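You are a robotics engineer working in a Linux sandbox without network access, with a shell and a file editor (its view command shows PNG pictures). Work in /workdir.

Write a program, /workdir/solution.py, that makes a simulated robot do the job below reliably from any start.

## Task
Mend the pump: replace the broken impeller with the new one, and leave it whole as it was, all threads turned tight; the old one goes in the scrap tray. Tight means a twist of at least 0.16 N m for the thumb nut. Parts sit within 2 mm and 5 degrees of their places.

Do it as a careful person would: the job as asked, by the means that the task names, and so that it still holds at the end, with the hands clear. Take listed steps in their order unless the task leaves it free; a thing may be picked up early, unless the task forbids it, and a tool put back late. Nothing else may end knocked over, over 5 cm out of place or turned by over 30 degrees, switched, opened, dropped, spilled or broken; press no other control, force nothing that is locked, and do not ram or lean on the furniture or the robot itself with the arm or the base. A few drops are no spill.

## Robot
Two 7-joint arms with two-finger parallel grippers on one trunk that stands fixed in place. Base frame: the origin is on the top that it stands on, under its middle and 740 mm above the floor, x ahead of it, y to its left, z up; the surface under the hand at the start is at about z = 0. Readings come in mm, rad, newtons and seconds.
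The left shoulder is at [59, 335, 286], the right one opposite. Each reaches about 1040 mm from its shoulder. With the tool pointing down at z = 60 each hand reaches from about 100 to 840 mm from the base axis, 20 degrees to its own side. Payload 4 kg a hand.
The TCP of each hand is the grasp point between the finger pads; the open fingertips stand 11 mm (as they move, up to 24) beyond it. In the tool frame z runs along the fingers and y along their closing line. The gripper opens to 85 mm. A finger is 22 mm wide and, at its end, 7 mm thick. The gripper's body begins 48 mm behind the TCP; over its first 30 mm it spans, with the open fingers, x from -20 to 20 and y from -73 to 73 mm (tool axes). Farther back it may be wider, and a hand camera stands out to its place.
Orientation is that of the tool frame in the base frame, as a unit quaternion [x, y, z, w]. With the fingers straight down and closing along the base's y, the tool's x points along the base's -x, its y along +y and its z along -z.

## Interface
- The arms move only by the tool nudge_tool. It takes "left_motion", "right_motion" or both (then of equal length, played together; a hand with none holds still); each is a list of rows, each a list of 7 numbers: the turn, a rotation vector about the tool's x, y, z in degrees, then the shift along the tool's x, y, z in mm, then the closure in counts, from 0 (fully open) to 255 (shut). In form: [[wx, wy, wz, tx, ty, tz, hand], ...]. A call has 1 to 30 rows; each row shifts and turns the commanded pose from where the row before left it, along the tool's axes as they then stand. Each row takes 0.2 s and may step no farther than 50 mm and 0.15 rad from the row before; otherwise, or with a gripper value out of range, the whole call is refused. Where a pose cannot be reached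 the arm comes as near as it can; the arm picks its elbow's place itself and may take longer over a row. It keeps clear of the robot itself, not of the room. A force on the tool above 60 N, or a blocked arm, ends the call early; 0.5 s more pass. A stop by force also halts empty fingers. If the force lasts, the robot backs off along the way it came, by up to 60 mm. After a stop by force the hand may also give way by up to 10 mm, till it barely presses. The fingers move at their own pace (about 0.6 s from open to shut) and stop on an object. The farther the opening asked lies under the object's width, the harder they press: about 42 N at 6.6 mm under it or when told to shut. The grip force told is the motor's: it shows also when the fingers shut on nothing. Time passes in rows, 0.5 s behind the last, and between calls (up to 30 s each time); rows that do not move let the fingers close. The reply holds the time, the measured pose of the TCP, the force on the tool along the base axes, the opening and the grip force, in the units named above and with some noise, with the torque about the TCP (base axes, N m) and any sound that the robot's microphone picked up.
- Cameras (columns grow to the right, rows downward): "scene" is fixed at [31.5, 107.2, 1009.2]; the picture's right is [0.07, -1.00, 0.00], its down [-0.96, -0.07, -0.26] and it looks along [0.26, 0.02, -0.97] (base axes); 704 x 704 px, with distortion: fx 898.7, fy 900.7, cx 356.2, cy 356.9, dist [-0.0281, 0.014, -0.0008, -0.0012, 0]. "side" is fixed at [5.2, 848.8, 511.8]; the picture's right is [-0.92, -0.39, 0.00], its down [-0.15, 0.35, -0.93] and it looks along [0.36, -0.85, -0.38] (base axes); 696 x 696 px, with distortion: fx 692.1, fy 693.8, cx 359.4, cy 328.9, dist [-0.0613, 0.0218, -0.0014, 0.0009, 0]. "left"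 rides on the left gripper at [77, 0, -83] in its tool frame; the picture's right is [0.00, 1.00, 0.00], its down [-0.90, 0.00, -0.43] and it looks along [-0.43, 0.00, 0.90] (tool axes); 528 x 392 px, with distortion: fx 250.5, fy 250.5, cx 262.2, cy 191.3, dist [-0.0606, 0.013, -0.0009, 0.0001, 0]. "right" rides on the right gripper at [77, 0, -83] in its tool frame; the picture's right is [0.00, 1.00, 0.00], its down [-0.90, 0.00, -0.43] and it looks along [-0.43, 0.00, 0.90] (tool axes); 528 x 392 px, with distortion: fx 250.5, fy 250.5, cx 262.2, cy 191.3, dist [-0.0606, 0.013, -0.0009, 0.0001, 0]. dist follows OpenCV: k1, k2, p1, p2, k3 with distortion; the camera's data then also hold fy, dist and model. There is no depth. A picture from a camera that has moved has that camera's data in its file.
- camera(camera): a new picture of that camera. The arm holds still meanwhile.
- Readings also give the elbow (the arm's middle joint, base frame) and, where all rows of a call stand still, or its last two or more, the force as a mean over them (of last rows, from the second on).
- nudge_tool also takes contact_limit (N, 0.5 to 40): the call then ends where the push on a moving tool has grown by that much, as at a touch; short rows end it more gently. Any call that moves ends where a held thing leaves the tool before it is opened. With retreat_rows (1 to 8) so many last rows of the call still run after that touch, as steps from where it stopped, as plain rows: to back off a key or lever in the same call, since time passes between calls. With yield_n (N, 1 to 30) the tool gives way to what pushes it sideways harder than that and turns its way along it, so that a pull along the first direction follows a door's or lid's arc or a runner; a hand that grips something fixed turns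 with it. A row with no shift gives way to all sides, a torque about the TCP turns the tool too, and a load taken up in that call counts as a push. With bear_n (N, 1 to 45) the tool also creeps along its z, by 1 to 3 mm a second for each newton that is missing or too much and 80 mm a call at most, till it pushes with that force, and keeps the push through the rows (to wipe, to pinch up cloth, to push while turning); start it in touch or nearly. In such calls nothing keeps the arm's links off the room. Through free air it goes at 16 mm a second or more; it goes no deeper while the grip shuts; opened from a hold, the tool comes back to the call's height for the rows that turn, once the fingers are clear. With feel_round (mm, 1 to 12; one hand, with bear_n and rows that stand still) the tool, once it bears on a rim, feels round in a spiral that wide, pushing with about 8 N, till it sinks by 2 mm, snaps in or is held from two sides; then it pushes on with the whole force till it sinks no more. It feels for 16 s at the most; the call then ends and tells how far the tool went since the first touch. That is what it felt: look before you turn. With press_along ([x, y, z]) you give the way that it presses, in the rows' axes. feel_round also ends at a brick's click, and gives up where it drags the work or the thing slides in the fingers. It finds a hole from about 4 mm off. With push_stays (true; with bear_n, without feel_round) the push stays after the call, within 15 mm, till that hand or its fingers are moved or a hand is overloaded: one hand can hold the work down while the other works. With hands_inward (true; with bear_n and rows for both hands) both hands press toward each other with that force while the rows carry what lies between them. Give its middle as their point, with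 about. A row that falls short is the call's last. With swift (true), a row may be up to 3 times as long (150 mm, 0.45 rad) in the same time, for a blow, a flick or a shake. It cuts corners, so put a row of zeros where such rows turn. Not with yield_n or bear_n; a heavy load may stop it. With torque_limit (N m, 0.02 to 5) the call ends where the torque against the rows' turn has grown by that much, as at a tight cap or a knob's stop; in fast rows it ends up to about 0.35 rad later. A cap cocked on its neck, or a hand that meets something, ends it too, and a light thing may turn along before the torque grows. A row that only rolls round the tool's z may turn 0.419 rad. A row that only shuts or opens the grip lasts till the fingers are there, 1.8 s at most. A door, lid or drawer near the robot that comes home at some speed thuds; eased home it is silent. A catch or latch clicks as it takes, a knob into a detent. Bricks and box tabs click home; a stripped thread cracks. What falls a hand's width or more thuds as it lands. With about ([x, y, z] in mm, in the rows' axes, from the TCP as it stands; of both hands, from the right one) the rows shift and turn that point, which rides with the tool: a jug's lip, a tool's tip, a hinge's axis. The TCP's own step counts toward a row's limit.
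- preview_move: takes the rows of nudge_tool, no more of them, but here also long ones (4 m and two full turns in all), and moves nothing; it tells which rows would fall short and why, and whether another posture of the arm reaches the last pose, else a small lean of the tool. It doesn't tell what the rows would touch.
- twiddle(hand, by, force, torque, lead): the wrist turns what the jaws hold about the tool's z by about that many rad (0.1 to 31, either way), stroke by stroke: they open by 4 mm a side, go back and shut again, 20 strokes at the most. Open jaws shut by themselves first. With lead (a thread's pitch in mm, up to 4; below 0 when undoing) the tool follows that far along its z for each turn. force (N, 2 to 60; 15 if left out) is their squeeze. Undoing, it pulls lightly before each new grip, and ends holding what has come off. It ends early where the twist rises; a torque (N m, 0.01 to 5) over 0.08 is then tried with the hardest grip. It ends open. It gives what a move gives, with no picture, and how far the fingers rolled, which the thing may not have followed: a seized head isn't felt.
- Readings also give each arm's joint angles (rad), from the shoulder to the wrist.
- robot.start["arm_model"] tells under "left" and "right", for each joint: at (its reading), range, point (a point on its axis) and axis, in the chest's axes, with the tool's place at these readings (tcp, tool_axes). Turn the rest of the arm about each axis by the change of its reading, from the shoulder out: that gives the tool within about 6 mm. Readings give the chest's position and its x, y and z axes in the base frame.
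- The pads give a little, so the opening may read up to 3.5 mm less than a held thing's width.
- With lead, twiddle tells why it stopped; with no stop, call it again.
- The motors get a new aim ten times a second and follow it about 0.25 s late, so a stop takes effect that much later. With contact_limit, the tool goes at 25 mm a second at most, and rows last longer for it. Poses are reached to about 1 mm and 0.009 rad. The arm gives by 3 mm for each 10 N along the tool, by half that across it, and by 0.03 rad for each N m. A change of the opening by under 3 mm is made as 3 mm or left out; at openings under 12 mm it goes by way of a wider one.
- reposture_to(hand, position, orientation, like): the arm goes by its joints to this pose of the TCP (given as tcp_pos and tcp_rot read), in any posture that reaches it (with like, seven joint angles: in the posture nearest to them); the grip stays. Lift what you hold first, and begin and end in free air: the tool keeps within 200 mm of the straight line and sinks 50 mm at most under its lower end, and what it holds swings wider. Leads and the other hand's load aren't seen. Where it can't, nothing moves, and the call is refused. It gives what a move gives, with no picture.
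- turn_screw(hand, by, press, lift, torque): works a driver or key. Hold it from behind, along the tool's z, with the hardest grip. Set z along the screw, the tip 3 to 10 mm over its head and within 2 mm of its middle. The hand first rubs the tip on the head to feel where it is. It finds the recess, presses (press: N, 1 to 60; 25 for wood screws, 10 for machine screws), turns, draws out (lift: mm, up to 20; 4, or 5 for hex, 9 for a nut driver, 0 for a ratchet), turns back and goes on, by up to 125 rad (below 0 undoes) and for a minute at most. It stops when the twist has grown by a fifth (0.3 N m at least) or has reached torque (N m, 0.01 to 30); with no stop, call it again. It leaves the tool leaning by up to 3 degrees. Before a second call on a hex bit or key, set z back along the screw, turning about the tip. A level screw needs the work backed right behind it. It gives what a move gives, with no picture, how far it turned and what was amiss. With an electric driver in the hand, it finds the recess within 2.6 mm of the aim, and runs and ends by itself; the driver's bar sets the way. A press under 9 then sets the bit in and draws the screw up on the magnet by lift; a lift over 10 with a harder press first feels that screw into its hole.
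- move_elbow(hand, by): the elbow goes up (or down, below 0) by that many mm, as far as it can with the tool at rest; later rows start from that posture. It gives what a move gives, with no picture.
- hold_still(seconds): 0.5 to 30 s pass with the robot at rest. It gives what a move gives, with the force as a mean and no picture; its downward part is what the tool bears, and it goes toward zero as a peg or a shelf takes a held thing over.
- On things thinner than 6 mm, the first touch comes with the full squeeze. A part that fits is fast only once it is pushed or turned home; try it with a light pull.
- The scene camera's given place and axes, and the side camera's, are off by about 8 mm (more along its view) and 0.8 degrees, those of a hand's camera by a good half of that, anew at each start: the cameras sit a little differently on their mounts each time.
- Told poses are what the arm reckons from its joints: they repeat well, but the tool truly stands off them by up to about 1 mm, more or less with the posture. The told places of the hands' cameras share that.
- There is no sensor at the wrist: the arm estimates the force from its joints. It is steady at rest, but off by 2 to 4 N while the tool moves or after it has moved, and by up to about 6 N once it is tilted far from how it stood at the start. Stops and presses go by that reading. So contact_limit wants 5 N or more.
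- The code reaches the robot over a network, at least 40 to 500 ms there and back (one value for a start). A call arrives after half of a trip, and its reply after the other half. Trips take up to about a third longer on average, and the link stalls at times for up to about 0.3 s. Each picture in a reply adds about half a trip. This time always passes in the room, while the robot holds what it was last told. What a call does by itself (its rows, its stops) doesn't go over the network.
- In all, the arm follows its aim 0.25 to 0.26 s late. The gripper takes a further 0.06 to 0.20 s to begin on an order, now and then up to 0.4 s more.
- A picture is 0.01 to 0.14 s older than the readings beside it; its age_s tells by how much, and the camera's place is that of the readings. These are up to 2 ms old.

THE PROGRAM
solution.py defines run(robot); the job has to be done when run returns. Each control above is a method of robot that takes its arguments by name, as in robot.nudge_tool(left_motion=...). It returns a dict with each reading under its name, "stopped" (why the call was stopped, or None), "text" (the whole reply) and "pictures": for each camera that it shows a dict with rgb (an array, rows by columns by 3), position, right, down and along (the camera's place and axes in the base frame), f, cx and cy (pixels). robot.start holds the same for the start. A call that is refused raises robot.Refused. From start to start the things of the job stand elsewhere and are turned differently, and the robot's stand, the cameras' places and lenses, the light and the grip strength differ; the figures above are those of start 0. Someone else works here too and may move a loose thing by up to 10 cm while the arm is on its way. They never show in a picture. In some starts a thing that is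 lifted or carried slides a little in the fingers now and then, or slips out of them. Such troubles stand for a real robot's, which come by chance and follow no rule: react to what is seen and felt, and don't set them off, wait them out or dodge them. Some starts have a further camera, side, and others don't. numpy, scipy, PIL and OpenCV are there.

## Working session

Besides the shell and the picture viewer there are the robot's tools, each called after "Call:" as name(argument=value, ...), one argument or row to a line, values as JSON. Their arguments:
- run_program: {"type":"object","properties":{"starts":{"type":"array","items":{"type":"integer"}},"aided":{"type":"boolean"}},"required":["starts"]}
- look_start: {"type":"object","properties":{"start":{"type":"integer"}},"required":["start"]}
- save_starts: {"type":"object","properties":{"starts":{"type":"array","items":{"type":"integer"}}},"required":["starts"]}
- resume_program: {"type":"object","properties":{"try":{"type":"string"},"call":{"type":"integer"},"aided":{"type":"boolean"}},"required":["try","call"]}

Start 0 reads:
clock: 0.0
left_tcp_pos: [403.2, 220.6, 321.6]
left_tcp_rot: [0.001, 1.0, 0.0, 0.0]
left_contact_force: [0.0, 0.0, 0.0]
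left_torque: [0.0, 0.0, 0.0]
left_grip_width: 85.0
left_finger_force: 0.1
left_joint angles: [-0.244, 0.178, -0.653, 1.656, 0.11, 1.346, 2.717]
left_elbow: [126.9, 353.0, 701.1]
right_tcp_pos: [366.7, -84.8, 349.1]
right_tcp_rot: [0.0, 1.0, 0.0, 0.0]
right_contact_force: [0.0, 0.0, 0.0]
right_torque: [0.0, 0.0, 0.0]
right_grip_width: 85.0
right_finger_force: 0.1
right_joint angles: [0.429, 0.209, -0.305, 1.497, 0.063, 1.443, 2.403]
right_elbow: [140.0, -300.0, 698.1]
chest position: [0.1, -0.1, 285.9]
chest axes: [[1.0, -0.0004, 0.0], [0.0004, 1.0, 0.0], [0.0, 0.0, 1.0]]
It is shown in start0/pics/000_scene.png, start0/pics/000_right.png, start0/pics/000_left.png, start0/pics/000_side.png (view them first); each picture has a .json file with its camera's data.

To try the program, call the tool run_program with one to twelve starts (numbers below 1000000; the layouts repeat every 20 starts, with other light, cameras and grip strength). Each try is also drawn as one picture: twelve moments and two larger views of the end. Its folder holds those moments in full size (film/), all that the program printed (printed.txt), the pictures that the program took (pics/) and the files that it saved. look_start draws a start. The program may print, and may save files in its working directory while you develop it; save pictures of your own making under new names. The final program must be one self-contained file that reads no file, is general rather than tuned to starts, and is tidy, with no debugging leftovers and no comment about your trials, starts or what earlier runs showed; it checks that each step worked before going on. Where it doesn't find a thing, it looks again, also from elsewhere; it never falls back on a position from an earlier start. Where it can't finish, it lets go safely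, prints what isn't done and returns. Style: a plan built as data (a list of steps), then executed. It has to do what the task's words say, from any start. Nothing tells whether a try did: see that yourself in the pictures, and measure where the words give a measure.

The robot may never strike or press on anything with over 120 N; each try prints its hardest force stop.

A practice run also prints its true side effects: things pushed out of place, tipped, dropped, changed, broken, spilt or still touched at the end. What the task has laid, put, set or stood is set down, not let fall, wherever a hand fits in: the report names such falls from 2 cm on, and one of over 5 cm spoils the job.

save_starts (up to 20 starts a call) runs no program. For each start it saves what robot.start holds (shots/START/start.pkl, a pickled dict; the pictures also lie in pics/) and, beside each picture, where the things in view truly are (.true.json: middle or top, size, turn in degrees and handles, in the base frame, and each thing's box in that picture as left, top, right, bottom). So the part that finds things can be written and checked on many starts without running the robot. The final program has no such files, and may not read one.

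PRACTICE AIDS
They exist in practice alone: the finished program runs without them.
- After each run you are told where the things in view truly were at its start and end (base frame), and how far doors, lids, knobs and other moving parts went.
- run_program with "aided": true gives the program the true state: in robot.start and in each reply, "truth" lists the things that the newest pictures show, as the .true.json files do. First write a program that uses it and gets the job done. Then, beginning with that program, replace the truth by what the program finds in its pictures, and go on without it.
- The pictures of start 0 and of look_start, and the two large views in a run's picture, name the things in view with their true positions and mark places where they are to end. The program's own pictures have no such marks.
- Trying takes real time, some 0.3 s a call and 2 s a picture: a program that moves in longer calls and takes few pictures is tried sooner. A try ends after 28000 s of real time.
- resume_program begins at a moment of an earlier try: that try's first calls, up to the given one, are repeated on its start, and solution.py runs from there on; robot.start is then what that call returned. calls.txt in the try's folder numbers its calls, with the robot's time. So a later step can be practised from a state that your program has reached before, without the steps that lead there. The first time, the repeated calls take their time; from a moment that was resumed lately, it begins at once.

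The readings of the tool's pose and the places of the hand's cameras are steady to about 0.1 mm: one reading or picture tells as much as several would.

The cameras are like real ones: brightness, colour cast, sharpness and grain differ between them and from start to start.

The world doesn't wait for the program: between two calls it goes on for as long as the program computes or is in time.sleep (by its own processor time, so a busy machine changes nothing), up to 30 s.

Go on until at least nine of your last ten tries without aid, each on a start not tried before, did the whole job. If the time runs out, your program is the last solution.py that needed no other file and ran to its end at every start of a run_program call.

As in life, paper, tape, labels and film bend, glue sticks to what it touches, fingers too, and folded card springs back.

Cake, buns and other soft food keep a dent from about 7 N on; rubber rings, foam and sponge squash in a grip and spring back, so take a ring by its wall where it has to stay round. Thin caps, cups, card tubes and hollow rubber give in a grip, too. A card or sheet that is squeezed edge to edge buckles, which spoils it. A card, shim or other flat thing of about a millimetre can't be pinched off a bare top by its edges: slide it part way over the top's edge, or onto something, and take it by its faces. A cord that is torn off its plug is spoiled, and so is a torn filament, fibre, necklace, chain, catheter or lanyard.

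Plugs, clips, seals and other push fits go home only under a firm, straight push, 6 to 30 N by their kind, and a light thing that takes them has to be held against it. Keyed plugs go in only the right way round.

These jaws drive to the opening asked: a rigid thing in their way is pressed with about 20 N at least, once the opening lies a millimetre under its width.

```bash
cd /workdir; ls -laR . | head -50; cat start0/pics/*.json; nproc; free -g; python3 -c "import sys,cv2,numpy,scipy;print(sys.version,cv2.__version__,numpy.__version__,scipy.__version__)"
```

```text
.:
total 16
drwxr-xr-x  4 agent agent 4096 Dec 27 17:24 .
drwxr-xr-x 22 root  root  4096 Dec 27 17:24 ..
drwxr-xr-x  2 agent agent 4096 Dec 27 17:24 pics
drwxr-xr-x  3 agent agent 4096 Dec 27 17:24 start0

./pics:
total 8
drwxr-xr-x 2 agent agent 4096 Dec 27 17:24 .
drwxr-xr-x 4 agent agent 4096 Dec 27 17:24 ..

./start0:
total 12
drwxr-xr-x 3 agent agent 4096 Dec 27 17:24 .
drwxr-xr-x 4 agent agent 4096 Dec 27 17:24 ..
drwxr-xr-x 2 agent agent 4096 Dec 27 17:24 pics

./start0/pics:
total 1792
drwxr-xr-x 2 agent agent   4096 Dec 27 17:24 .
drwxr-xr-x 3 agent agent   4096 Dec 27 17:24 ..
-rw-r--r-- 1 agent agent    272 Jan  1  1970 000_left.json
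-rw-r--r-- 1 agent agent 308704 Jan  1  1970 000_left.png
-rw-r--r-- 1 agent agent    270 Jan  1  1970 000_right.json
-rw-r--r-- 1 agent agent 302585 Jan  1  1970 000_right.png
-rw-r--r-- 1 agent agent    274 Jan  1  1970 000_scene.json
-rw-r--r-- 1 agent agent 577605 Jan  1  1970 000_scene.png
-rw-r--r-- 1 agent agent    272 Jan  1  1970 000_side.json
-rw-r--r-- 1 agent agent 613748 Jan  1  1970 000_side.png
{"position": [326.1, 220.3, 404.7], "right": [0.0008, 1.0, -0.0008], "down": [0.9035, -0.0004, 0.4287], "along": [0.4287, -0.0011, -0.9035], "f": 250.5, "cx": 262.2, "cy": 191.3, "fy": 250.5, "dist": [-0.0606, 0.013, -0.0009, 0.0001, 0], "model": "radial", "age_s": 0.034}{"position": [289.4, -84.5, 432.1], "right": [-0.0005, 1.0, -0.0005], "down": [0.9033, 0.0007, 0.429], "along": [0.429, -0.0003, -0.9033], "f": 250.5, "cx": 262.2, "cy": 191.3, "fy": 250.5, "dist": [-0.0606, 0.013, -0.0009, 0.0001, 0], "model": "radial", "age_s": 0.022}{"position": [31.5, 107.2, 1009.2], "right": [0.0747, -0.9972, 0.0], "down": [-0.9637, -0.0722, -0.2571], "along": [0.2564, 0.0192, -0.9664], "f": 898.7, "cx": 356.2, "cy": 356.9, "fy": 900.7, "dist": [-0.0281, 0.014, -0.0008, -0.0012, 0], "model": "radial", "age_s": 0.046}{"position": [5.2, 848.8, 511.8], "right": [-0.9208, -0.3902, 0.0], "down": [-0.1473, 0.3477, -0.926], "along": [0.3613, -0.8526, -0.3776], "f": 692.1, "cx": 359.4, "cy": 328.9, "fy": 693.8, "dist": [-0.0613, 0.0218, -0.0014, 0.0009, 0], "model": "radial", "age_s": 0.094}2
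               total        used        free      shared  buff/cache   available
Mem:               3           0           3           0           0           3
Swap:              0           0           0
3.13.15 (main, Aug  5 2026, 12:25:43) [GCC 15.3.0] 4.12.0 2.3.5 1.16.1
```

View /workdir/start0/pics/000_scene.png

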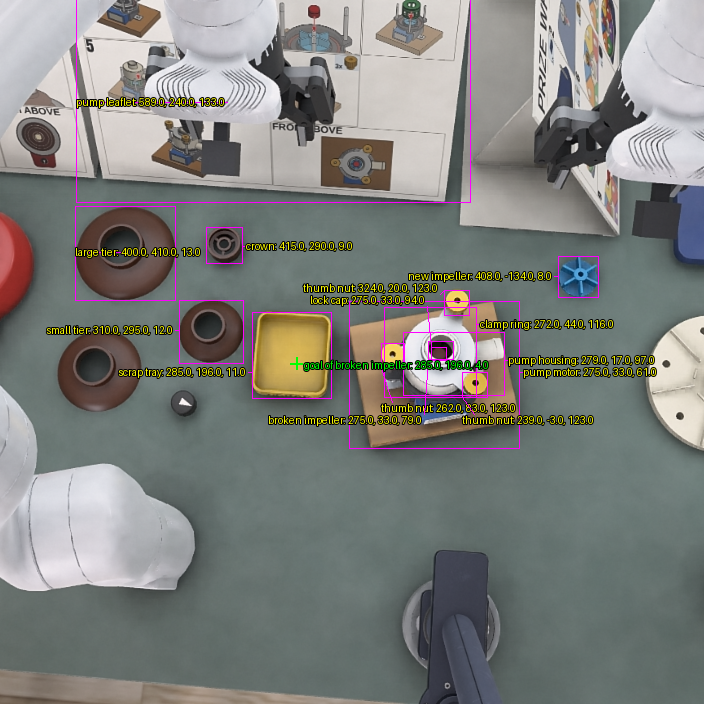

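View /workdir/start0/pics/000_right.png

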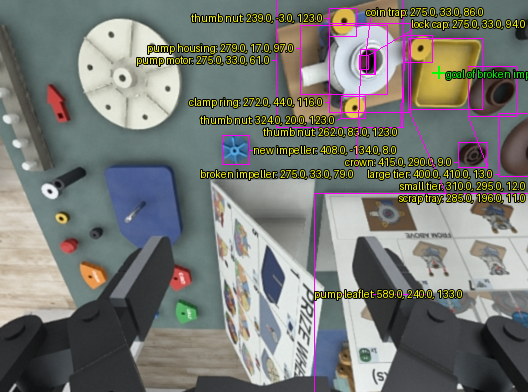

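View /workdir/start0/pics/000_left.png

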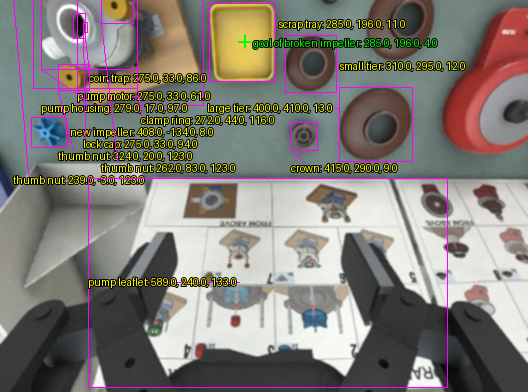

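View /workdir/start0/pics/000_side.png

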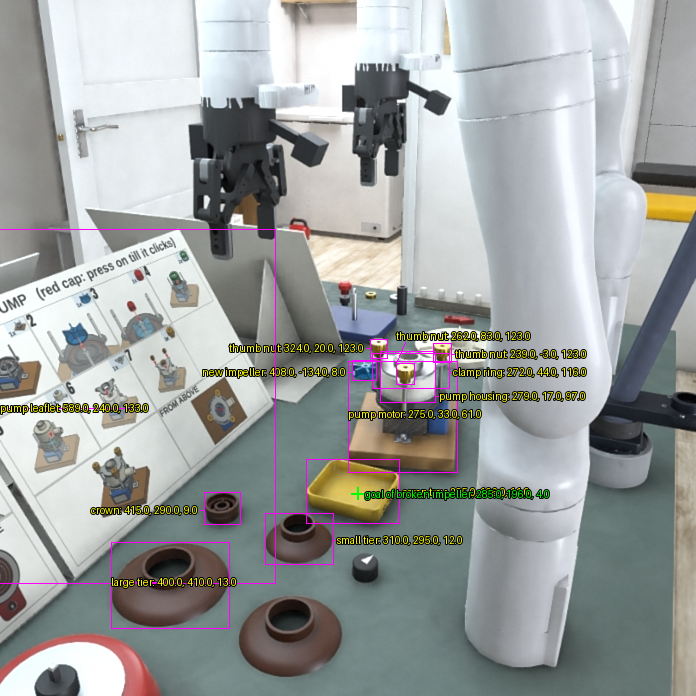

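Call:
save_starts(
  starts=[0,1,2,3,4,5,6,7,8,9,10,11,12,13,14,15,16,17,18,19],
)

```text
shots/0: start.pkl, pics/000_scene.true.json, pics/000_right.true.json, pics/000_left.true.json, pics/000_side.true.json
shots/1: start.pkl, pics/000_scene.true.json, pics/000_right.true.json, pics/000_left.true.json, pics/000_side.true.json
shots/2: start.pkl, pics/000_scene.true.json, pics/000_right.true.json, pics/000_left.true.json, pics/000_side.true.json
shots/3: start.pkl, pics/000_scene.true.json, pics/000_right.true.json, pics/000_left.true.json, pics/000_side.true.json
shots/4: start.pkl, pics/000_scene.true.json, pics/000_right.true.json, pics/000_left.true.json, pics/000_side.true.json
shots/5: start.pkl, pics/000_scene.true.json, pics/000_right.true.json, pics/000_left.true.json, pics/000_side.true.json
shots/6: start.pkl, pics/000_scene.true.json, pics/000_right.true.json, pics/000_left.true.json, pics/000_side.true.json
shots/7: start.pkl, pics/000_scene.true.json, pics/000_right.true.json, pics/000_left.true.json, pics/000_side.true.json
shots/8: start.pkl, pics/000_scene.true.json, pics/000_right.true.json, pics/000_left.true.json, pics/000_side.true.json
shots/9: start.pkl, pics/000_scene.true.json, pics/000_right.true.json, pics/000_left.true.json, pics/000_side.true.json
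shots/10: start.pkl, pics/000_scene.true.json, pics/000_right.true.json, pics/000_left.true.json, pics/000_side.true.json
shots/11: start.pkl, pics/000_scene.true.json, pics/000_right.true.json, pics/000_left.true.json, pics/000_side.true.json
shots/12: start.pkl, pics/000_scene.true.json, pics/000_right.true.json, pics/000_left.true.json, pics/000_side.true.json
shots/13: start.pkl, pics/000_scene.true.json, pics/000_right.true.json, pics/000_left.true.json, pics/000_side.true.json
shots/14: start.pkl, pics/000_scene.true.json, pics/000_right.true.json, pics/000_left.true.json, pics/000_side.true.json
shots/15: start.pkl, pics/000_scene.true.json, pics/000_right.true.json, pics/000_left.true.json, pics/000_side.true.json
shots/16: start.pkl, pics/000_scene.true.json, pics/000_right.true.json, pics/000_left.true.json, pics/000_side.true.json
shots/17: start.pkl, pics/000_scene.true.json, pics/000_right.true.json, pics/000_left.true.json, pics/000_side.true.json
shots/18: start.pkl, pics/000_scene.true.json, pics/000_right.true.json, pics/000_left.true.json, pics/000_side.true.json
shots/19: start.pkl, pics/000_scene.true.json, pics/000_right.true.json, pics/000_left.true.json, pics/000_side.true.json
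```

```bash
cd /workdir; ls shots/0/pics shots/1/pics; for c in scene right left side; do echo $c; cat shots/0/pics/000_$c.true.json; echo; done; python3 -c "
import pickle
s=pickle.load(open('shots/0/start.pkl','rb'))
for k,v in s.items():
    if k=='pictures':
        for c,p in v.items(): print(c,{a:(b if a!='rgb' else b.shape) for a,b in p.items()})
    else: print(k,':',v)
"
```

```text
shots/0/pics:
000_left.json
000_left.png
000_left.true.json
000_right.json
000_right.png
000_right.true.json
000_scene.json
000_scene.png
000_scene.true.json
000_side.json
000_side.png
000_side.true.json

shots/1/pics:
000_left.json
000_left.png
000_left.true.json
000_right.json
000_right.png
000_right.true.json
000_scene.json
000_scene.png
000_scene.true.json
000_side.json
000_side.png
000_side.true.json
scene
{"time_s": 0.0, "things": [{"name": "pump motor", "centre": [275.0, 33.0, 61.0], "size": [170.0, 140.0, 121.0], "yaw": -75.0, "tilt": 0, "foot_top_z": [0.0, 121.0], "box": [349, 301, 519, 448]}, {"name": "new impeller", "centre": [408.0, -134.0, 8.0], "size": [46.0, 46.0, 16.0], "yaw": -175.0, "tilt": 0, "foot_top_z": [0.0, 16.0], "box": [558, 256, 598, 297]}, {"name": "coin trap", "centre": [275.0, 33.0, 86.0], "size": [58.0, 58.0, 39.0], "yaw": -75.0, "tilt": 0, "foot_top_z": [66.0, 105.0]}, {"name": "pump housing", "centre": [279.0, 17.0, 97.0], "size": [108.0, 75.0, 61.0], "yaw": -75.0, "tilt": 0, "foot_top_z": [66.0, 127.0], "box": [403, 332, 504, 395]}, {"name": "clamp ring", "centre": [272.0, 44.0, 116.0], "size": [97.0, 108.0, 15.0], "yaw": -75.0, "tilt": 0, "foot_top_z": [109.0, 124.0], "box": [384, 307, 476, 397]}, {"name": "lock cap", "centre": [275.0, 33.0, 94.0], "size": [16.0, 16.0, 13.0], "yaw": -75.0, "tilt": 0, "foot_top_z": [87.0, 100.0], "box": [431, 347,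 446, 360]}, {"name": "thumb nut", "centre": [324.0, 20.0, 123.0], "size": [24.0, 24.0, 21.0], "yaw": -75.0, "tilt": 0, "foot_top_z": [113.0, 134.0], "box": [444, 290, 469, 315]}, {"name": "thumb nut", "centre": [262.0, 83.0, 123.0], "size": [24.0, 24.0, 21.0], "yaw": -75.0, "tilt": 0, "foot_top_z": [113.0, 134.0], "box": [381, 343, 404, 368]}, {"name": "thumb nut", "centre": [239.0, -3.0, 123.0], "size": [24.0, 24.0, 21.0], "yaw": -75.0, "tilt": 0, "foot_top_z": [113.0, 134.0], "box": [462, 372, 487, 397]}, {"name": "broken impeller", "centre": [275.0, 33.0, 79.0], "size": [46.0, 46.0, 16.0], "yaw": -75.0, "tilt": 0, "foot_top_z": [71.0, 87.0], "box": [428, 341, 453, 359]}, {"name": "scrap tray", "top": [285.0, 196.0, 4.0], "size": [75.0, 85.0], "yaw": -89.0}, {"name": "pump leaflet", "centre": [589.0, 240.0, 133.0], "size": [420.0, 193.0, 265.0], "yaw": -90.0, "tilt": 0, "foot_top_z": [0.0, 265.0], "box": [76, -2, 470, 202]}, {"name": "crown", "centre": [415.0, 290.0, 9.0], "size": [41.0, 41.0, 18.0], "yaw": -90.0, "tilt": 0, "foot_top_z": [0.0, 18.0], "box": [206, 227, 242, 263]}, {"name": "small tier", "centre": [310.0, 295.0, 12.0], "size": [76.0, 76.0, 24.0], "yaw": -90.0, "tilt": 0, "foot_top_z": [0.0, 24.0], "box": [179, 300, 243, 363]}, {"name": "scrap tray", "centre": [285.0, 196.0, 11.0], "size": [85.0, 95.0, 22.0], "yaw": -89.0, "tilt": 0, "foot_top_z": [0.0, 22.0], "box": [252, 312, 331, 398]}, {"name": "large tier", "centre": [400.0, 410.0, 13.0], "size": [120.0, 120.0, 26.0], "yaw": -90.0, "tilt": 0, "foot_top_z": [0.0, 26.0], "box": [75, 206, 175, 300]}]}
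right
{"time_s": 0.0, "things": [{"name": "pump motor", "centre": [275.0, 33.0, 61.0], "size": [170.0, 140.0, 121.0], "yaw": -75.0, "tilt": 0, "foot_top_z": [0.0, 121.0], "box": [276, -8, 403, 127]}, {"name": "new impeller", "centre": [408.0, -134.0, 8.0], "size": [46.0, 46.0, 16.0], "yaw": -175.0, "tilt": 0, "foot_top_z": [0.0, 16.0], "box": [222, 135, 249, 164]}, {"name": "coin trap", "centre": [275.0, 33.0, 86.0], "size": [58.0, 58.0, 39.0], "yaw": -75.0, "tilt": 0, "foot_top_z": [66.0, 105.0], "box": [366, 49, 375, 74]}, {"name": "pump housing", "centre": [279.0, 17.0, 97.0], "size": [108.0, 75.0, 61.0], "yaw": -75.0, "tilt": 0, "foot_top_z": [66.0, 127.0], "box": [300, 25, 387, 94]}, {"name": "clamp ring", "centre": [272.0, 44.0, 116.0], "size": [97.0, 108.0, 15.0], "yaw": -75.0, "tilt": 0, "foot_top_z": [109.0, 124.0], "box": [329, 23, 410, 112]}, {"name": "lock cap", "centre": [275.0, 33.0, 94.0], "size": [16.0, 16.0, 13.0], "yaw": -75.0, "tilt": 0, "foot_top_z": [87.0, 100.0], "box": [359, 55, 368, 69]}, {"name": "thumb nut", "centre": [324.0, 20.0, 123.0], "size": [24.0, 24.0, 21.0], "yaw": -75.0, "tilt": 0, "foot_top_z": [113.0, 134.0], "box": [341, 96, 365, 118]}, {"name": "thumb nut", "centre": [262.0, 83.0, 123.0], "size": [24.0, 24.0, 21.0], "yaw": -75.0, "tilt": 0, "foot_top_z": [113.0, 134.0], "box": [404, 35, 432, 62]}, {"name": "thumb nut", "centre": [239.0, -3.0, 123.0], "size": [24.0, 24.0, 21.0], "yaw": -75.0, "tilt": 0, "foot_top_z": [113.0, 134.0], "box": [329, 8, 356, 36]}, {"name": "broken impeller", "centre": [275.0, 33.0, 79.0], "size": [46.0, 46.0, 16.0], "yaw": -75.0, "tilt": 0, "foot_top_z": [71.0, 87.0], "box": [360, 49, 374, 74]}, {"name": "scrap tray", "top": [285.0, 196.0, 4.0], "size": [75.0, 85.0], "yaw": -89.0}, {"name": "pump leaflet",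 "centre": [589.0, 240.0, 133.0], "size": [420.0, 193.0, 265.0], "yaw": -90.0, "tilt": 0, "foot_top_z": [0.0, 265.0], "box": [314, 193, 537, 394]}, {"name": "crown", "centre": [415.0, 290.0, 9.0], "size": [41.0, 41.0, 18.0], "yaw": -90.0, "tilt": 0, "foot_top_z": [0.0, 18.0], "box": [458, 142, 487, 167]}, {"name": "small tier", "centre": [310.0, 295.0, 12.0], "size": [76.0, 76.0, 24.0], "yaw": -90.0, "tilt": 0, "foot_top_z": [0.0, 24.0], "box": [468, 66, 516, 116]}, {"name": "scrap tray", "centre": [285.0, 196.0, 11.0], "size": [85.0, 95.0, 22.0], "yaw": -89.0, "tilt": 0, "foot_top_z": [0.0, 22.0], "box": [408, 38, 482, 109]}, {"name": "large tier", "centre": [400.0, 410.0, 13.0], "size": [120.0, 120.0, 26.0], "yaw": -90.0, "tilt": 0, "foot_top_z": [0.0, 26.0], "box": [499, 113, 537, 176]}]}
left
{"time_s": 0.0, "things": [{"name": "pump motor", "centre": [275.0, 33.0, 61.0], "size": [170.0, 140.0, 121.0], "yaw": -75.0, "tilt": 0, "foot_top_z": [0.0, 121.0], "box": [77, -18, 203, 105]}, {"name": "new impeller", "centre": [408.0, -134.0, 8.0], "size": [46.0, 46.0, 16.0], "yaw": -175.0, "tilt": 0, "foot_top_z": [0.0, 16.0], "box": [31, 117, 66, 147]}, {"name": "coin trap", "centre": [275.0, 33.0, 86.0], "size": [58.0, 58.0, 39.0], "yaw": -75.0, "tilt": 0, "foot_top_z": [66.0, 105.0], "box": [73, 13, 85, 38]}, {"name": "pump housing", "centre": [279.0, 17.0, 97.0], "size": [108.0, 75.0, 61.0], "yaw": -75.0, "tilt": 0, "foot_top_z": [66.0, 127.0], "box": [41, -15, 137, 69]}, {"name": "clamp ring", "centre": [272.0, 44.0, 116.0], "size": [97.0, 108.0, 15.0], "yaw": -75.0, "tilt": 0, "foot_top_z": [109.0, 124.0], "box": [33, -16, 137, 88]}, {"name": "lock cap", "centre": [275.0, 33.0, 94.0], "size": [16.0, 16.0, 13.0], "yaw": -75.0, "tilt": 0, "foot_top_z": [87.0, 100.0], "box":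 [83, 22, 87, 32]}, {"name": "thumb nut", "centre": [324.0, 20.0, 123.0], "size": [24.0, 24.0, 21.0], "yaw": -75.0, "tilt": 0, "foot_top_z": [113.0, 134.0], "box": [58, 64, 89, 90]}, {"name": "thumb nut", "centre": [262.0, 83.0, 123.0], "size": [24.0, 24.0, 21.0], "yaw": -75.0, "tilt": 0, "foot_top_z": [113.0, 134.0], "box": [101, -10, 133, 23]}, {"name": "thumb nut", "centre": [239.0, -3.0, 123.0], "size": [24.0, 24.0, 21.0], "yaw": -75.0, "tilt": 0, "foot_top_z": [113.0, 134.0], "box": [13, -13, 44, -3]}, {"name": "broken impeller", "centre": [275.0, 33.0, 79.0], "size": [46.0, 46.0, 16.0], "yaw": -75.0, "tilt": 0, "foot_top_z": [71.0, 87.0]}, {"name": "scrap tray", "top": [285.0, 196.0, 4.0], "size": [75.0, 85.0], "yaw": -89.0}, {"name": "pump leaflet", "centre": [589.0, 240.0, 133.0], "size": [420.0, 193.0, 265.0], "yaw": -90.0, "tilt": 0, "foot_top_z": [0.0, 265.0], "box": [88, 178, 447, 387]}, {"name": "crown", "centre": [415.0, 290.0, 9.0], "size": [41.0, 41.0, 18.0], "yaw": -90.0, "tilt": 0, "foot_top_z": [0.0, 18.0], "box": [291, 122, 317, 150]}, {"name": "small tier", "centre": [310.0, 295.0, 12.0], "size": [76.0, 76.0, 24.0], "yaw": -90.0, "tilt": 0, "foot_top_z": [0.0, 24.0], "box": [285, 35, 336, 92]}, {"name": "scrap tray", "centre": [285.0, 196.0, 11.0], "size": [85.0, 95.0, 22.0], "yaw": -89.0, "tilt": 0, "foot_top_z": [0.0, 22.0], "box": [209, 3, 275, 81]}, {"name": "large tier", "centre": [400.0, 410.0, 13.0], "size": [120.0, 120.0, 26.0], "yaw": -90.0, "tilt": 0, "foot_top_z": [0.0, 26.0], "box": [339, 87, 412, 161]}]}
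side
{"time_s": 0.0, "things": [{"name": "pump motor", "centre": [275.0, 33.0, 61.0], "size": [170.0, 140.0, 121.0], "yaw": -75.0, "tilt": 0, "foot_top_z": [0.0, 121.0], "box": [348, 361, 457, 472]}, {"name": "new impeller", "centre": [408.0, -134.0, 8.0], "size": [46.0, 46.0, 16.0], "yaw": -175.0, "tilt": 0, "foot_top_z": [0.0, 16.0], "box": [352, 360, 376, 380]}, {"name": "coin trap", "centre": [275.0, 33.0, 86.0], "size": [58.0, 58.0, 39.0], "yaw": -75.0, "tilt": 0, "foot_top_z": [66.0, 105.0]}, {"name": "pump housing", "centre": [279.0, 17.0, 97.0], "size": [108.0, 75.0, 61.0], "yaw": -75.0, "tilt": 0, "foot_top_z": [66.0, 127.0], "box": [380, 351, 435, 402]}, {"name": "clamp ring", "centre": [272.0, 44.0, 116.0], "size": [97.0, 108.0, 15.0], "yaw": -75.0, "tilt": 0, "foot_top_z": [109.0, 124.0], "box": [372, 353, 449, 388]}, {"name": "lock cap", "centre": [275.0, 33.0, 94.0], "size": [16.0, 16.0, 13.0], "yaw": -75.0, "tilt": 0, "foot_top_z": [87.0, 100.0]}, {"name": "thumb nut", "centre": [324.0, 20.0, 123.0], "size": [24.0, 24.0, 21.0], "yaw": -75.0, "tilt": 0, "foot_top_z": [113.0, 134.0], "box": [370, 339, 387, 358]}, {"name": "thumb nut", "centre": [262.0, 83.0, 123.0], "size": [24.0, 24.0, 21.0], "yaw": -75.0, "tilt": 0, "foot_top_z": [113.0, 134.0], "box": [396, 363, 414, 384]}, {"name": "thumb nut", "centre": [239.0, -3.0, 123.0], "size": [24.0, 24.0, 21.0], "yaw": -75.0, "tilt": 0, "foot_top_z": [113.0, 134.0], "box": [433, 343, 451, 362]}, {"name": "broken impeller", "centre": [275.0, 33.0, 79.0], "size": [46.0, 46.0, 16.0], "yaw": -75.0, "tilt": 0, "foot_top_z": [71.0, 87.0]}, {"name": "scrap tray", "top": [285.0, 196.0, 4.0], "size": [75.0, 85.0], "yaw": -89.0}, {"name": "pump leaflet", "centre": [589.0, 240.0, 133.0], "size": [420.0, 193.0, 265.0], "yaw":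 -90.0, "tilt": 0, "foot_top_z": [0.0, 265.0], "box": [-15, 229, 275, 583]}, {"name": "crown", "centre": [415.0, 290.0, 9.0], "size": [41.0, 41.0, 18.0], "yaw": -90.0, "tilt": 0, "foot_top_z": [0.0, 18.0], "box": [204, 492, 240, 524]}, {"name": "small tier", "centre": [310.0, 295.0, 12.0], "size": [76.0, 76.0, 24.0], "yaw": -90.0, "tilt": 0, "foot_top_z": [0.0, 24.0], "box": [265, 513, 333, 564]}, {"name": "scrap tray", "centre": [285.0, 196.0, 11.0], "size": [85.0, 95.0, 22.0], "yaw": -89.0, "tilt": 0, "foot_top_z": [0.0, 22.0], "box": [306, 459, 399, 523]}, {"name": "large tier", "centre": [400.0, 410.0, 13.0], "size": [120.0, 120.0, 26.0], "yaw": -90.0, "tilt": 0, "foot_top_z": [0.0, 26.0], "box": [111, 542, 229, 628]}]}
stopped : None
text : clock: 0.0
left_tcp_pos: [403.2, 220.6, 321.6]
left_tcp_rot: [0.001, 1.0, 0.0, 0.0]
left_contact_force: [0.0, 0.0, 0.0]
left_torque: [0.0, 0.0, 0.0]
left_grip_width: 85.0
left_finger_force: 0.1
left_joint angles: [-0.244, 0.178, -0.653, 1.656, 0.11, 1.346, 2.717]
left_elbow: [126.9, 353.0, 701.1]
right_tcp_pos: [366.7, -84.8, 349.1]
right_tcp_rot: [0.0, 1.0, 0.0, 0.0]
right_contact_force: [0.0, 0.0, 0.0]
right_torque: [0.0, 0.0, 0.0]
right_grip_width: 85.0
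right_finger_force: 0.1
right_joint angles: [0.429, 0.209, -0.305, 1.497, 0.063, 1.443, 2.403]
right_elbow: [140.0, -300.0, 698.1]
chest position: [0.1, -0.1, 285.9]
chest axes: [[1.0, -0.0004, 0.0], [0.0004, 1.0, 0.0], [0.0, 0.0, 1.0]]
clock : 0.0
left_tcp_pos : [403.2, 220.6, 321.6]
left_tcp_rot : [0.001, 1.0, 0.0, 0.0]
left_contact_force : [0.0, 0.0, 0.0]
left_torque : [0.0, 0.0, 0.0]
left_grip_width : 85.0
left_finger_force : 0.1
left_joint angles : [-0.244, 0.178, -0.653, 1.656, 0.11, 1.346, 2.717]
left_elbow : [126.9, 353.0, 701.1]
right_tcp_pos : [366.7, -84.8, 349.1]
right_tcp_rot : [0.0, 1.0, 0.0, 0.0]
right_contact_force : [0.0, 0.0, 0.0]
right_torque : [0.0, 0.0, 0.0]
right_grip_width : 85.0
right_finger_force : 0.1
right_joint angles : [0.429, 0.209, -0.305, 1.497, 0.063, 1.443, 2.403]
right_elbow : [140.0, -300.0, 698.1]
chest position : [0.1, -0.1, 285.9]
chest axes : [[1.0, -0.0004, 0.0], [0.0004, 1.0, 0.0], [0.0, 0.0, 1.0]]
scene {'position': array([  31.5,  107.2, 1009.2]), 'right': array([ 0.0747, -0.9972,  0.    ]), 'down': array([-0.9637, -0.0722, -0.2571]), 'along': array([ 0.2564,  0.0192, -0.9664]), 'f': 898.7, 'cx': 356.2, 'cy': 356.9, 'fy': 900.7, 'dist': array([-0.0281,  0.014 , -0.0008, -0.0012,  0.    ]), 'model': 'radial', 'age_s': 0.046, 'rgb': (704, 704, 3)}
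right {'position': array([289.4, -84.5, 432.1]), 'right': array([-5.e-04,  1.e+00, -5.e-04]), 'down': array([9.033e-01, 7.000e-04, 4.290e-01]), 'along': array([ 4.290e-01, -3.000e-04, -9.033e-01]), 'f': 250.5, 'cx': 262.2, 'cy': 191.3, 'fy': 250.5, 'dist': array([-0.0606,  0.013 , -0.0009,  0.0001,  0.    ]), 'model': 'radial', 'age_s': 0.022, 'rgb': (392, 528, 3)}
left {'position': array([326.1, 220.3, 404.7]), 'right': array([ 8.e-04,  1.e+00, -8.e-04]), 'down': array([ 9.035e-01, -4.000e-04,  4.287e-01]), 'along': array([ 0.4287, -0.0011, -0.9035]), 'f': 250.5, 'cx': 262.2, 'cy': 191.3, 'fy': 250.5, 'dist': array([-0.0606,  0.013 , -0.0009,  0.0001,  0.    ]), 'model': 'radial', 'age_s': 0.034, 'rgb': (392, 528, 3)}
side {'position': array([  5.2, 848.8, 511.8]), 'right': array([-0.9208, -0.3902,  0.    ]), 'down': array([-0.1473,  0.3477, -0.926 ]), 'along': array([ 0.3613, -0.8526, -0.3776]), 'f': 692.1, 'cx': 359.4, 'cy': 328.9, 'fy': 693.8, 'dist': array([-0.0613,  0.0218, -0.0014,  0.0009,  0.    ]), 'model': 'radial', 'age_s': 0.094, 'rgb': (696, 696, 3)}
arm_model : {'left': {'at': [-0.24417, 0.17715, -0.65258, 1.65597, 0.10961, 1.346, 2.71765], 'range': [[-3.05433, 3.05433], [-2.19911, 2.19911], [-3.05433, 3.05433], [0.03491, 2.53073], [-3.05433, 3.05433], [-2.04204, 2.04204], [-3.05433, 3.05433]], 'point': [[60.0, 330.0, -128.3], [58.7, 335.2, 0.0], [93.1, 350.4, 207.1], [126.7, 353.5, 414.9], [309.2, 263.8, 369.0], [403.2, 221.0, 345.4], [403.1, 220.8, 177.9]], 'axis': [[0.0, 0.0, -1.0], [-0.2418, 0.9703, 0.0], [0.1711, 0.0426, 0.9843], [0.3879, 0.9154, -0.1071], [0.8878, -0.4024, -0.2233], [0.4127, 0.9109, -0.0004], [-0.0005, -0.0002, -1.0]], 'slides': [False, False, False, False, False, False, False], 'tcp': [403.0, 220.8, 35.9], 'tool_axes': [[-1.0, 0.0014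, 0.0005], [0.0014, 1.0, -0.0002], [-0.0005, -0.0002, -1.0]]}, 'right': {'at': [0.42987, 0.20926, -0.30631, 1.49749, 0.06318, 1.44409, 2.40367], 'range': [[-3.05433, 3.05433], [-2.19911, 2.19911], [-3.05433, 3.05433], [0.03491, 2.53073], [-3.05433, 3.05433], [-2.04204, 2.04204], [-3.05433, 3.05433]], 'point': [[60.0, -330.0, -128.3], [62.2, -334.9, 0.0], [104.6, -322.5, 205.8], [140.1, -299.5, 412.0], [288.9, -155.7, 386.1], [366.5, -84.9, 372.8], [366.5, -84.7, 205.3]], 'axis': [[0.0, 0.0, 1.0], [-0.4167, 0.9091, 0.0], [-0.1889, -0.0866, -0.9782], [-0.6654, 0.7439, 0.0626], [-0.7341, -0.6672, 0.126], [-0.6726, 0.74, 0.0], [-0.0003, -0.0003, 1.0]], 'slides': [False, False, False, False, False, False, False], 'tcp': [366.5, -84.7, 63.3], 'tool_axes': [[-1.0, 0.0001, -0.0003], [0.0001, 1.0, 0.0003], [0.0003, 0.0003, -1.0]]}}
```

```bash
cd /workdir; mkdir -p v; cat > mont.py <<'E'
import sys,cv2,numpy as np
def mont(ims,cols,out,scale=1.0,labels=None):
    ims=[cv2.imread(i) if isinstance(i,str) else i for i in ims]
    ims=[cv2.resize(i,None,fx=scale,fy=scale,interpolation=cv2.INTER_AREA if scale<1 else cv2.INTER_CUBIC) for i in ims]
    h=max(i.shape[0] for i in ims); w=max(i.shape[1] for i in ims)
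    rows=(len(ims)+cols-1)//cols
    M=np.zeros((rows*h,cols*w,3),np.uint8)
    for k,i in enumerate(ims):
        i=i.copy()
        if labels: cv2.putText(i,str(labels[k]),(4,16),cv2.FONT_HERSHEY_SIMPLEX,0.55,(0,255,255),2)
        M[k//cols*h:k//cols*h+i.shape[0],k%cols*w:k%cols*w+i.shape[1]]=i
    cv2.imwrite(out,M)
if __name__=='__main__':
    out=sys.argv[1]; cols=int(sys.argv[2]); sc=float(sys.argv[3]); f=sys.argv[4:]
    mont(f,cols,out,sc,[x.split('/')[-1][:-4] for x in f])
E
python3 -c "
from mont import *
mont([f'shots/{i}/pics/000_scene.png' for i in range(6)],3,'v/a.png',0.8,list(range(6)))
mont([f'shots/{i}/pics/000_scene.png' for i in range(6,20)],5,'v/b.png',0.55,list(range(6,20)))
"
python3 - <<'E'
import json,pickle
for i in range(20):
    d={}
    for c in ['scene','left','right','side']:
        try: t=json.load(open(f'/workdir/shots/{i}/pics/000_{c}.true.json'))['things']
        except: continue
        for x in t:
            if 'centre' in x: d.setdefault((x['name'],tuple(x['centre'])),x)
    s=pickle.load(open(f'/workdir/shots/{i}/start.pkl','rb'))
    print(i,list(s['pictures']),s['left_tcp_pos'],s['right_tcp_pos'],s['pictures']['scene']['position'],s['chest position'])
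    print('   ','; '.join(f"{k[0]} {[int(v) for v in k[1]]} {int(x['yaw'])}" for k,x in d.items() if k[0] in('pump motor','new impeller','scrap tray','pump leaflet','broken impeller','pump housing')))
    print('      others:',[k[0] for k in d if k[0] not in('pump motor','new impeller','scrap tray','pump leaflet','broken impeller','pump housing','thumb nut','coin trap','clamp ring','lock cap')], sum(k[0]=='thumb nut' for k in d))
E
```

```text
0 ['scene', 'right', 'left', 'side'] [403.2, 220.6, 321.6] [366.7, -84.8, 349.1] [  31.5  107.2 1009.2] [0.1, -0.1, 285.9]
    pump motor [275, 33, 61] -75; new impeller [408, -134, 8] -175; pump housing [279, 17, 97] -75; broken impeller [275, 33, 79] -75; pump leaflet [589, 240, 133] -90; scrap tray [285, 196, 11] -89
      others: ['crown', 'small tier', 'large tier'] 3
1 ['scene', 'right', 'left', 'side'] [427.3, 169.7, 360.7] [455.9, -295.5, 313.8] [ -89.9 -215.  1057.4] [-0.0, -0.2, 285.8]
    pump motor [321, -49, 61] -98; new impeller [123, -39, 8] 101; pump housing [318, -65, 97] -98; broken impeller [320, -49, 79] -98; pump leaflet [589, 240, 133] -90
      others: ['wheel stand', 'pointer post', 'wheel disc', 'pointer nut'] 3
2 ['scene', 'right', 'left', 'side'] [476.8, 261.6, 337.8] [365.2, -90.7, 369.0] [  67.9  189.3 1045.2] [0.1, -0.1, 285.8]
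    pump motor [330, 23, 61] -101; new impeller [136, -58, 8] 5; pump housing [327, 6, 97] -101; broken impeller [330, 23, 79] -101; pump leaflet [589, 240, 133] -90
      others: ['crown', 'large tier', 'small tier', 'switch knob'] 3
3 ['scene', 'right', 'left', 'side'] [454.5, 69.7, 381.1] [438.0, -448.6, 364.6] [  33.5  -75.2 1100. ] [0.1, -0.1, 285.8]
    pump motor [274, -107, 61] -84; new impeller [424, -211, 8] 3; pump housing [276, -123, 97] -84; broken impeller [274, -107, 79] -84; pump leaflet [589, 140, 133] -90
      others: ['pointer post', 'wheel stand', 'pointer', 'pointer nut', 'wheel disc'] 3
4 ['scene', 'right', 'left', 'side'] [539.8, 66.6, 347.8] [448.2, -439.0, 352.2] [ 228.9 -228.4 1101.3] [-0.1, 0.2, 285.7]
    pump motor [202, -82, 61] -121; new impeller [361, -226, 8] -19; pump housing [193, -96, 97] -121; broken impeller [202, -82, 79] -121; pump leaflet [589, 140, 133] -90
      others: ['pointer post', 'wheel stand', 'pointer nut', 'pointer', 'crown'] 3
5 ['scene', 'right', 'left', 'side'] [369.2, 71.4, 392.6] [460.8, -287.7, 325.5] [  98.6  -75.4 1089. ] [-0.1, 0.0, 285.8]
    pump motor [205, -52, 61] -125; new impeller [364, 153, 8] 129; pump housing [195, -66, 97] -125; broken impeller [205, -52, 79] -125
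      others: ['wheel stand', 'pointer post', 'wheel disc', 'pointer nut', 'pointer'] 3
6 ['scene', 'right', 'left', 'side'] [353.5, 128.2, 371.6] [356.3, -121.2, 378.1] [ -29.1  -39.3 1036.4] [-0.0, -0.1, 285.7]
    pump motor [171, -6, 61] -120; new impeller [312, -222, 8] 69; pump housing [162, -20, 97] -120; broken impeller [171, -6, 79] -120; pump leaflet [589, 140, 133] -90; scrap tray [351, 55, 11] 81
      others: ['small tier', 'crown', 'switch knob', 'large tier'] 3
7 ['scene', 'right', 'left', 'side'] [452.7, 79.8, 292.8] [371.7, -271.2, 319.8] [  44.  -161.  1037.8] [0.2, 0.0, 285.8]
    pump motor [187, -55, 61] -85; new impeller [264, -204, 8] 101; pump housing [189, -72, 97] -85; broken impeller [187, -55, 79] -85; pump leaflet [589, 140, 133] -90; scrap tray [345, 28, 11] -90
      others: ['crown', 'small tier', 'wheel disc', 'large tier'] 3
8 ['scene', 'right', 'left', 'side'] [457.7, 42.2, 380.5] [455.2, -441.7, 291.8] [ 297.3 -169.7 1113.2] [0.0, -0.0, 285.7]
    pump motor [227, -105, 61] -99; new impeller [385, -158, 8] -17; pump housing [224, -122, 97] -99; broken impeller [227, -105, 79] -99; pump leaflet [589, 140, 133] -90
      others: ['pointer post', 'wheel stand', 'pointer nut', 'pointer', 'wheel disc'] 3
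9 ['scene', 'right', 'left', 'side'] [499.6, 213.3, 300.4] [444.9, -115.2, 325.8] [  -2.  -103.5 1015.7] [0.1, -0.0, 285.8]
    pump motor [245, 5, 61] -93; new impeller [281, -181, 8] -164; pump housing [244, -11, 97] -93; broken impeller [245, 5, 79] -93; pump leaflet [589, 190, 133] -90
      others: ['crown', 'prize wheel leaflet', 'large tier', 'small tier', 'feeder leaflet'] 3
10 ['scene', 'right', 'left', 'side'] [447.8, 104.4, 291.8] [466.4, -279.1, 311.6] [  55.3   12.6 1029.8] [0.1, 0.1, 285.8]
    pump motor [282, -60, 61] -78; new impeller [142, -153, 8] 59; pump housing [285, -76, 97] -78; broken impeller [282, -60, 79] -78; pump leaflet [589, 140, 133] -90; scrap tray [255, 100, 11] -90
      others: ['crown', 'prize wheel leaflet', 'small tier', 'wheel stand'] 3
11 ['scene', 'right', 'left', 'side'] [459.5, 1.2, 385.4] [373.6, -450.9, 346.6] [  34.4  -91.5 1114. ] [0.1, -0.2, 285.9]
    pump motor [367, -189, 61] -90; new impeller [116, -210, 8] -139; pump housing [367, -206, 97] -90; broken impeller [367, -189, 79] -90; pump leaflet [589, 90, 133] -90
      others: ['wheel disc', 'pointer post', 'wheel stand', 'pointer'] 3
12 ['scene', 'right', 'left', 'side'] [439.0, 136.7, 292.6] [433.6, -327.9, 299.4] [ -87.9  -14.8 1033.5] [0.1, -0.1, 285.7]
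    pump motor [364, -69, 61] -91; new impeller [182, -3, 8] 6; pump housing [364, -85, 97] -91; broken impeller [364, -69, 79] -91; pump leaflet [589, 140, 133] -90
      others: ['crown', 'wheel stand', 'small tier', 'wheel disc'] 3
13 ['scene', 'right', 'left', 'side'] [405.7, 216.0, 365.2] [369.0, -73.1, 390.1] [  49.8  120.5 1037. ] [-0.1, 0.0, 285.9]
    pump motor [355, 46, 61] -94; new impeller [389, -127, 8] 38; pump housing [354, 30, 97] -94; broken impeller [355, 46, 79] -94; pump leaflet [589, 140, 133] -90
      others: ['crown', 'large tier', 'small tier', 'medium tier'] 3
14 ['scene', 'right', 'left', 'side'] [420.9, 186.4, 317.4] [349.4, -139.9, 381.5] [  61.7   36.4 1031. ] [-0.1, -0.3, 285.7]
    pump motor [187, -25, 61] -89; new impeller [388, -111, 8] 61; pump housing [187, -42, 97] -89; broken impeller [187, -25, 79] -89; pump leaflet [589, 190, 133] -90; scrap tray [352, 125, 11] -61
      others: ['crown', 'small tier', 'large tier'] 3
15 ['scene', 'right', 'left', 'side'] [536.5, 86.2, 334.8] [458.6, -291.2, 297.3] [  77.    53.3 1044.4] [0.0, 0.0, 285.9]
    pump motor [324, -104, 61] -94; new impeller [159, 8, 8] -111; pump housing [323, -120, 97] -94; broken impeller [324, -104, 79] -94; pump leaflet [589, 140, 133] -90
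      others: ['wheel stand', 'prize wheel leaflet', 'wheel disc', 'pointer post'] 3
16 ['scene', 'right', 'left', 'side'] [452.6, 80.4, 345.1] [372.1, -270.0, 317.9] [ -92.7 -109.6 1026.8] [-0.0, 0.0, 285.8]
    pump motor [309, -58, 61] -84; new impeller [316, -232, 8] -31; pump housing [311, -75, 97] -84; broken impeller [309, -58, 79] -84; pump leaflet [589, 140, 133] -90
      others: ['wheel disc', 'crown', 'wheel stand', 'small tier'] 3
17 ['scene', 'right', 'left', 'side'] [472.8, 267.8, 316.6] [441.0, -132.7, 312.9] [-106.8  112.   998.4] [0.1, -0.1, 285.8]
    pump motor [241, 4, 61] -72; new impeller [396, 156, 8] -25; pump housing [246, -11, 97] -72; broken impeller [241, 4, 79] -72; pump leaflet [589, 240, 133] -90
      others: ['crown', 'prize wheel leaflet', 'large tier', 'small tier'] 3
18 ['scene', 'right', 'left', 'side'] [459.7, 0.3, 394.9] [426.6, -459.7, 357.9] [ -91.4   31.4 1060.5] [-0.0, -0.0, 285.7]
    pump motor [227, -100, 61] -63; new impeller [391, 120, 8] -86; pump housing [235, -115, 97] -63; broken impeller [227, -100, 79] -63; pump leaflet [589, 140, 133] -90
      others: ['pointer post', 'wheel stand', 'pointer', 'wheel disc'] 3
19 ['scene', 'right', 'left', 'side'] [459.7, 3.6, 396.0] [468.8, -430.6, 294.5] [   3.7 -321.8 1046.2] [0.1, -0.1, 285.9]
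    pump motor [238, -91, 61] -87; new impeller [388, -56, 8] 111; pump housing [239, -107, 97] -87; broken impeller [238, -91, 79] -87
      others: ['pointer post', 'wheel stand', 'pointer nut', 'pointer', 'wheel disc', 'peg block'] 3
```

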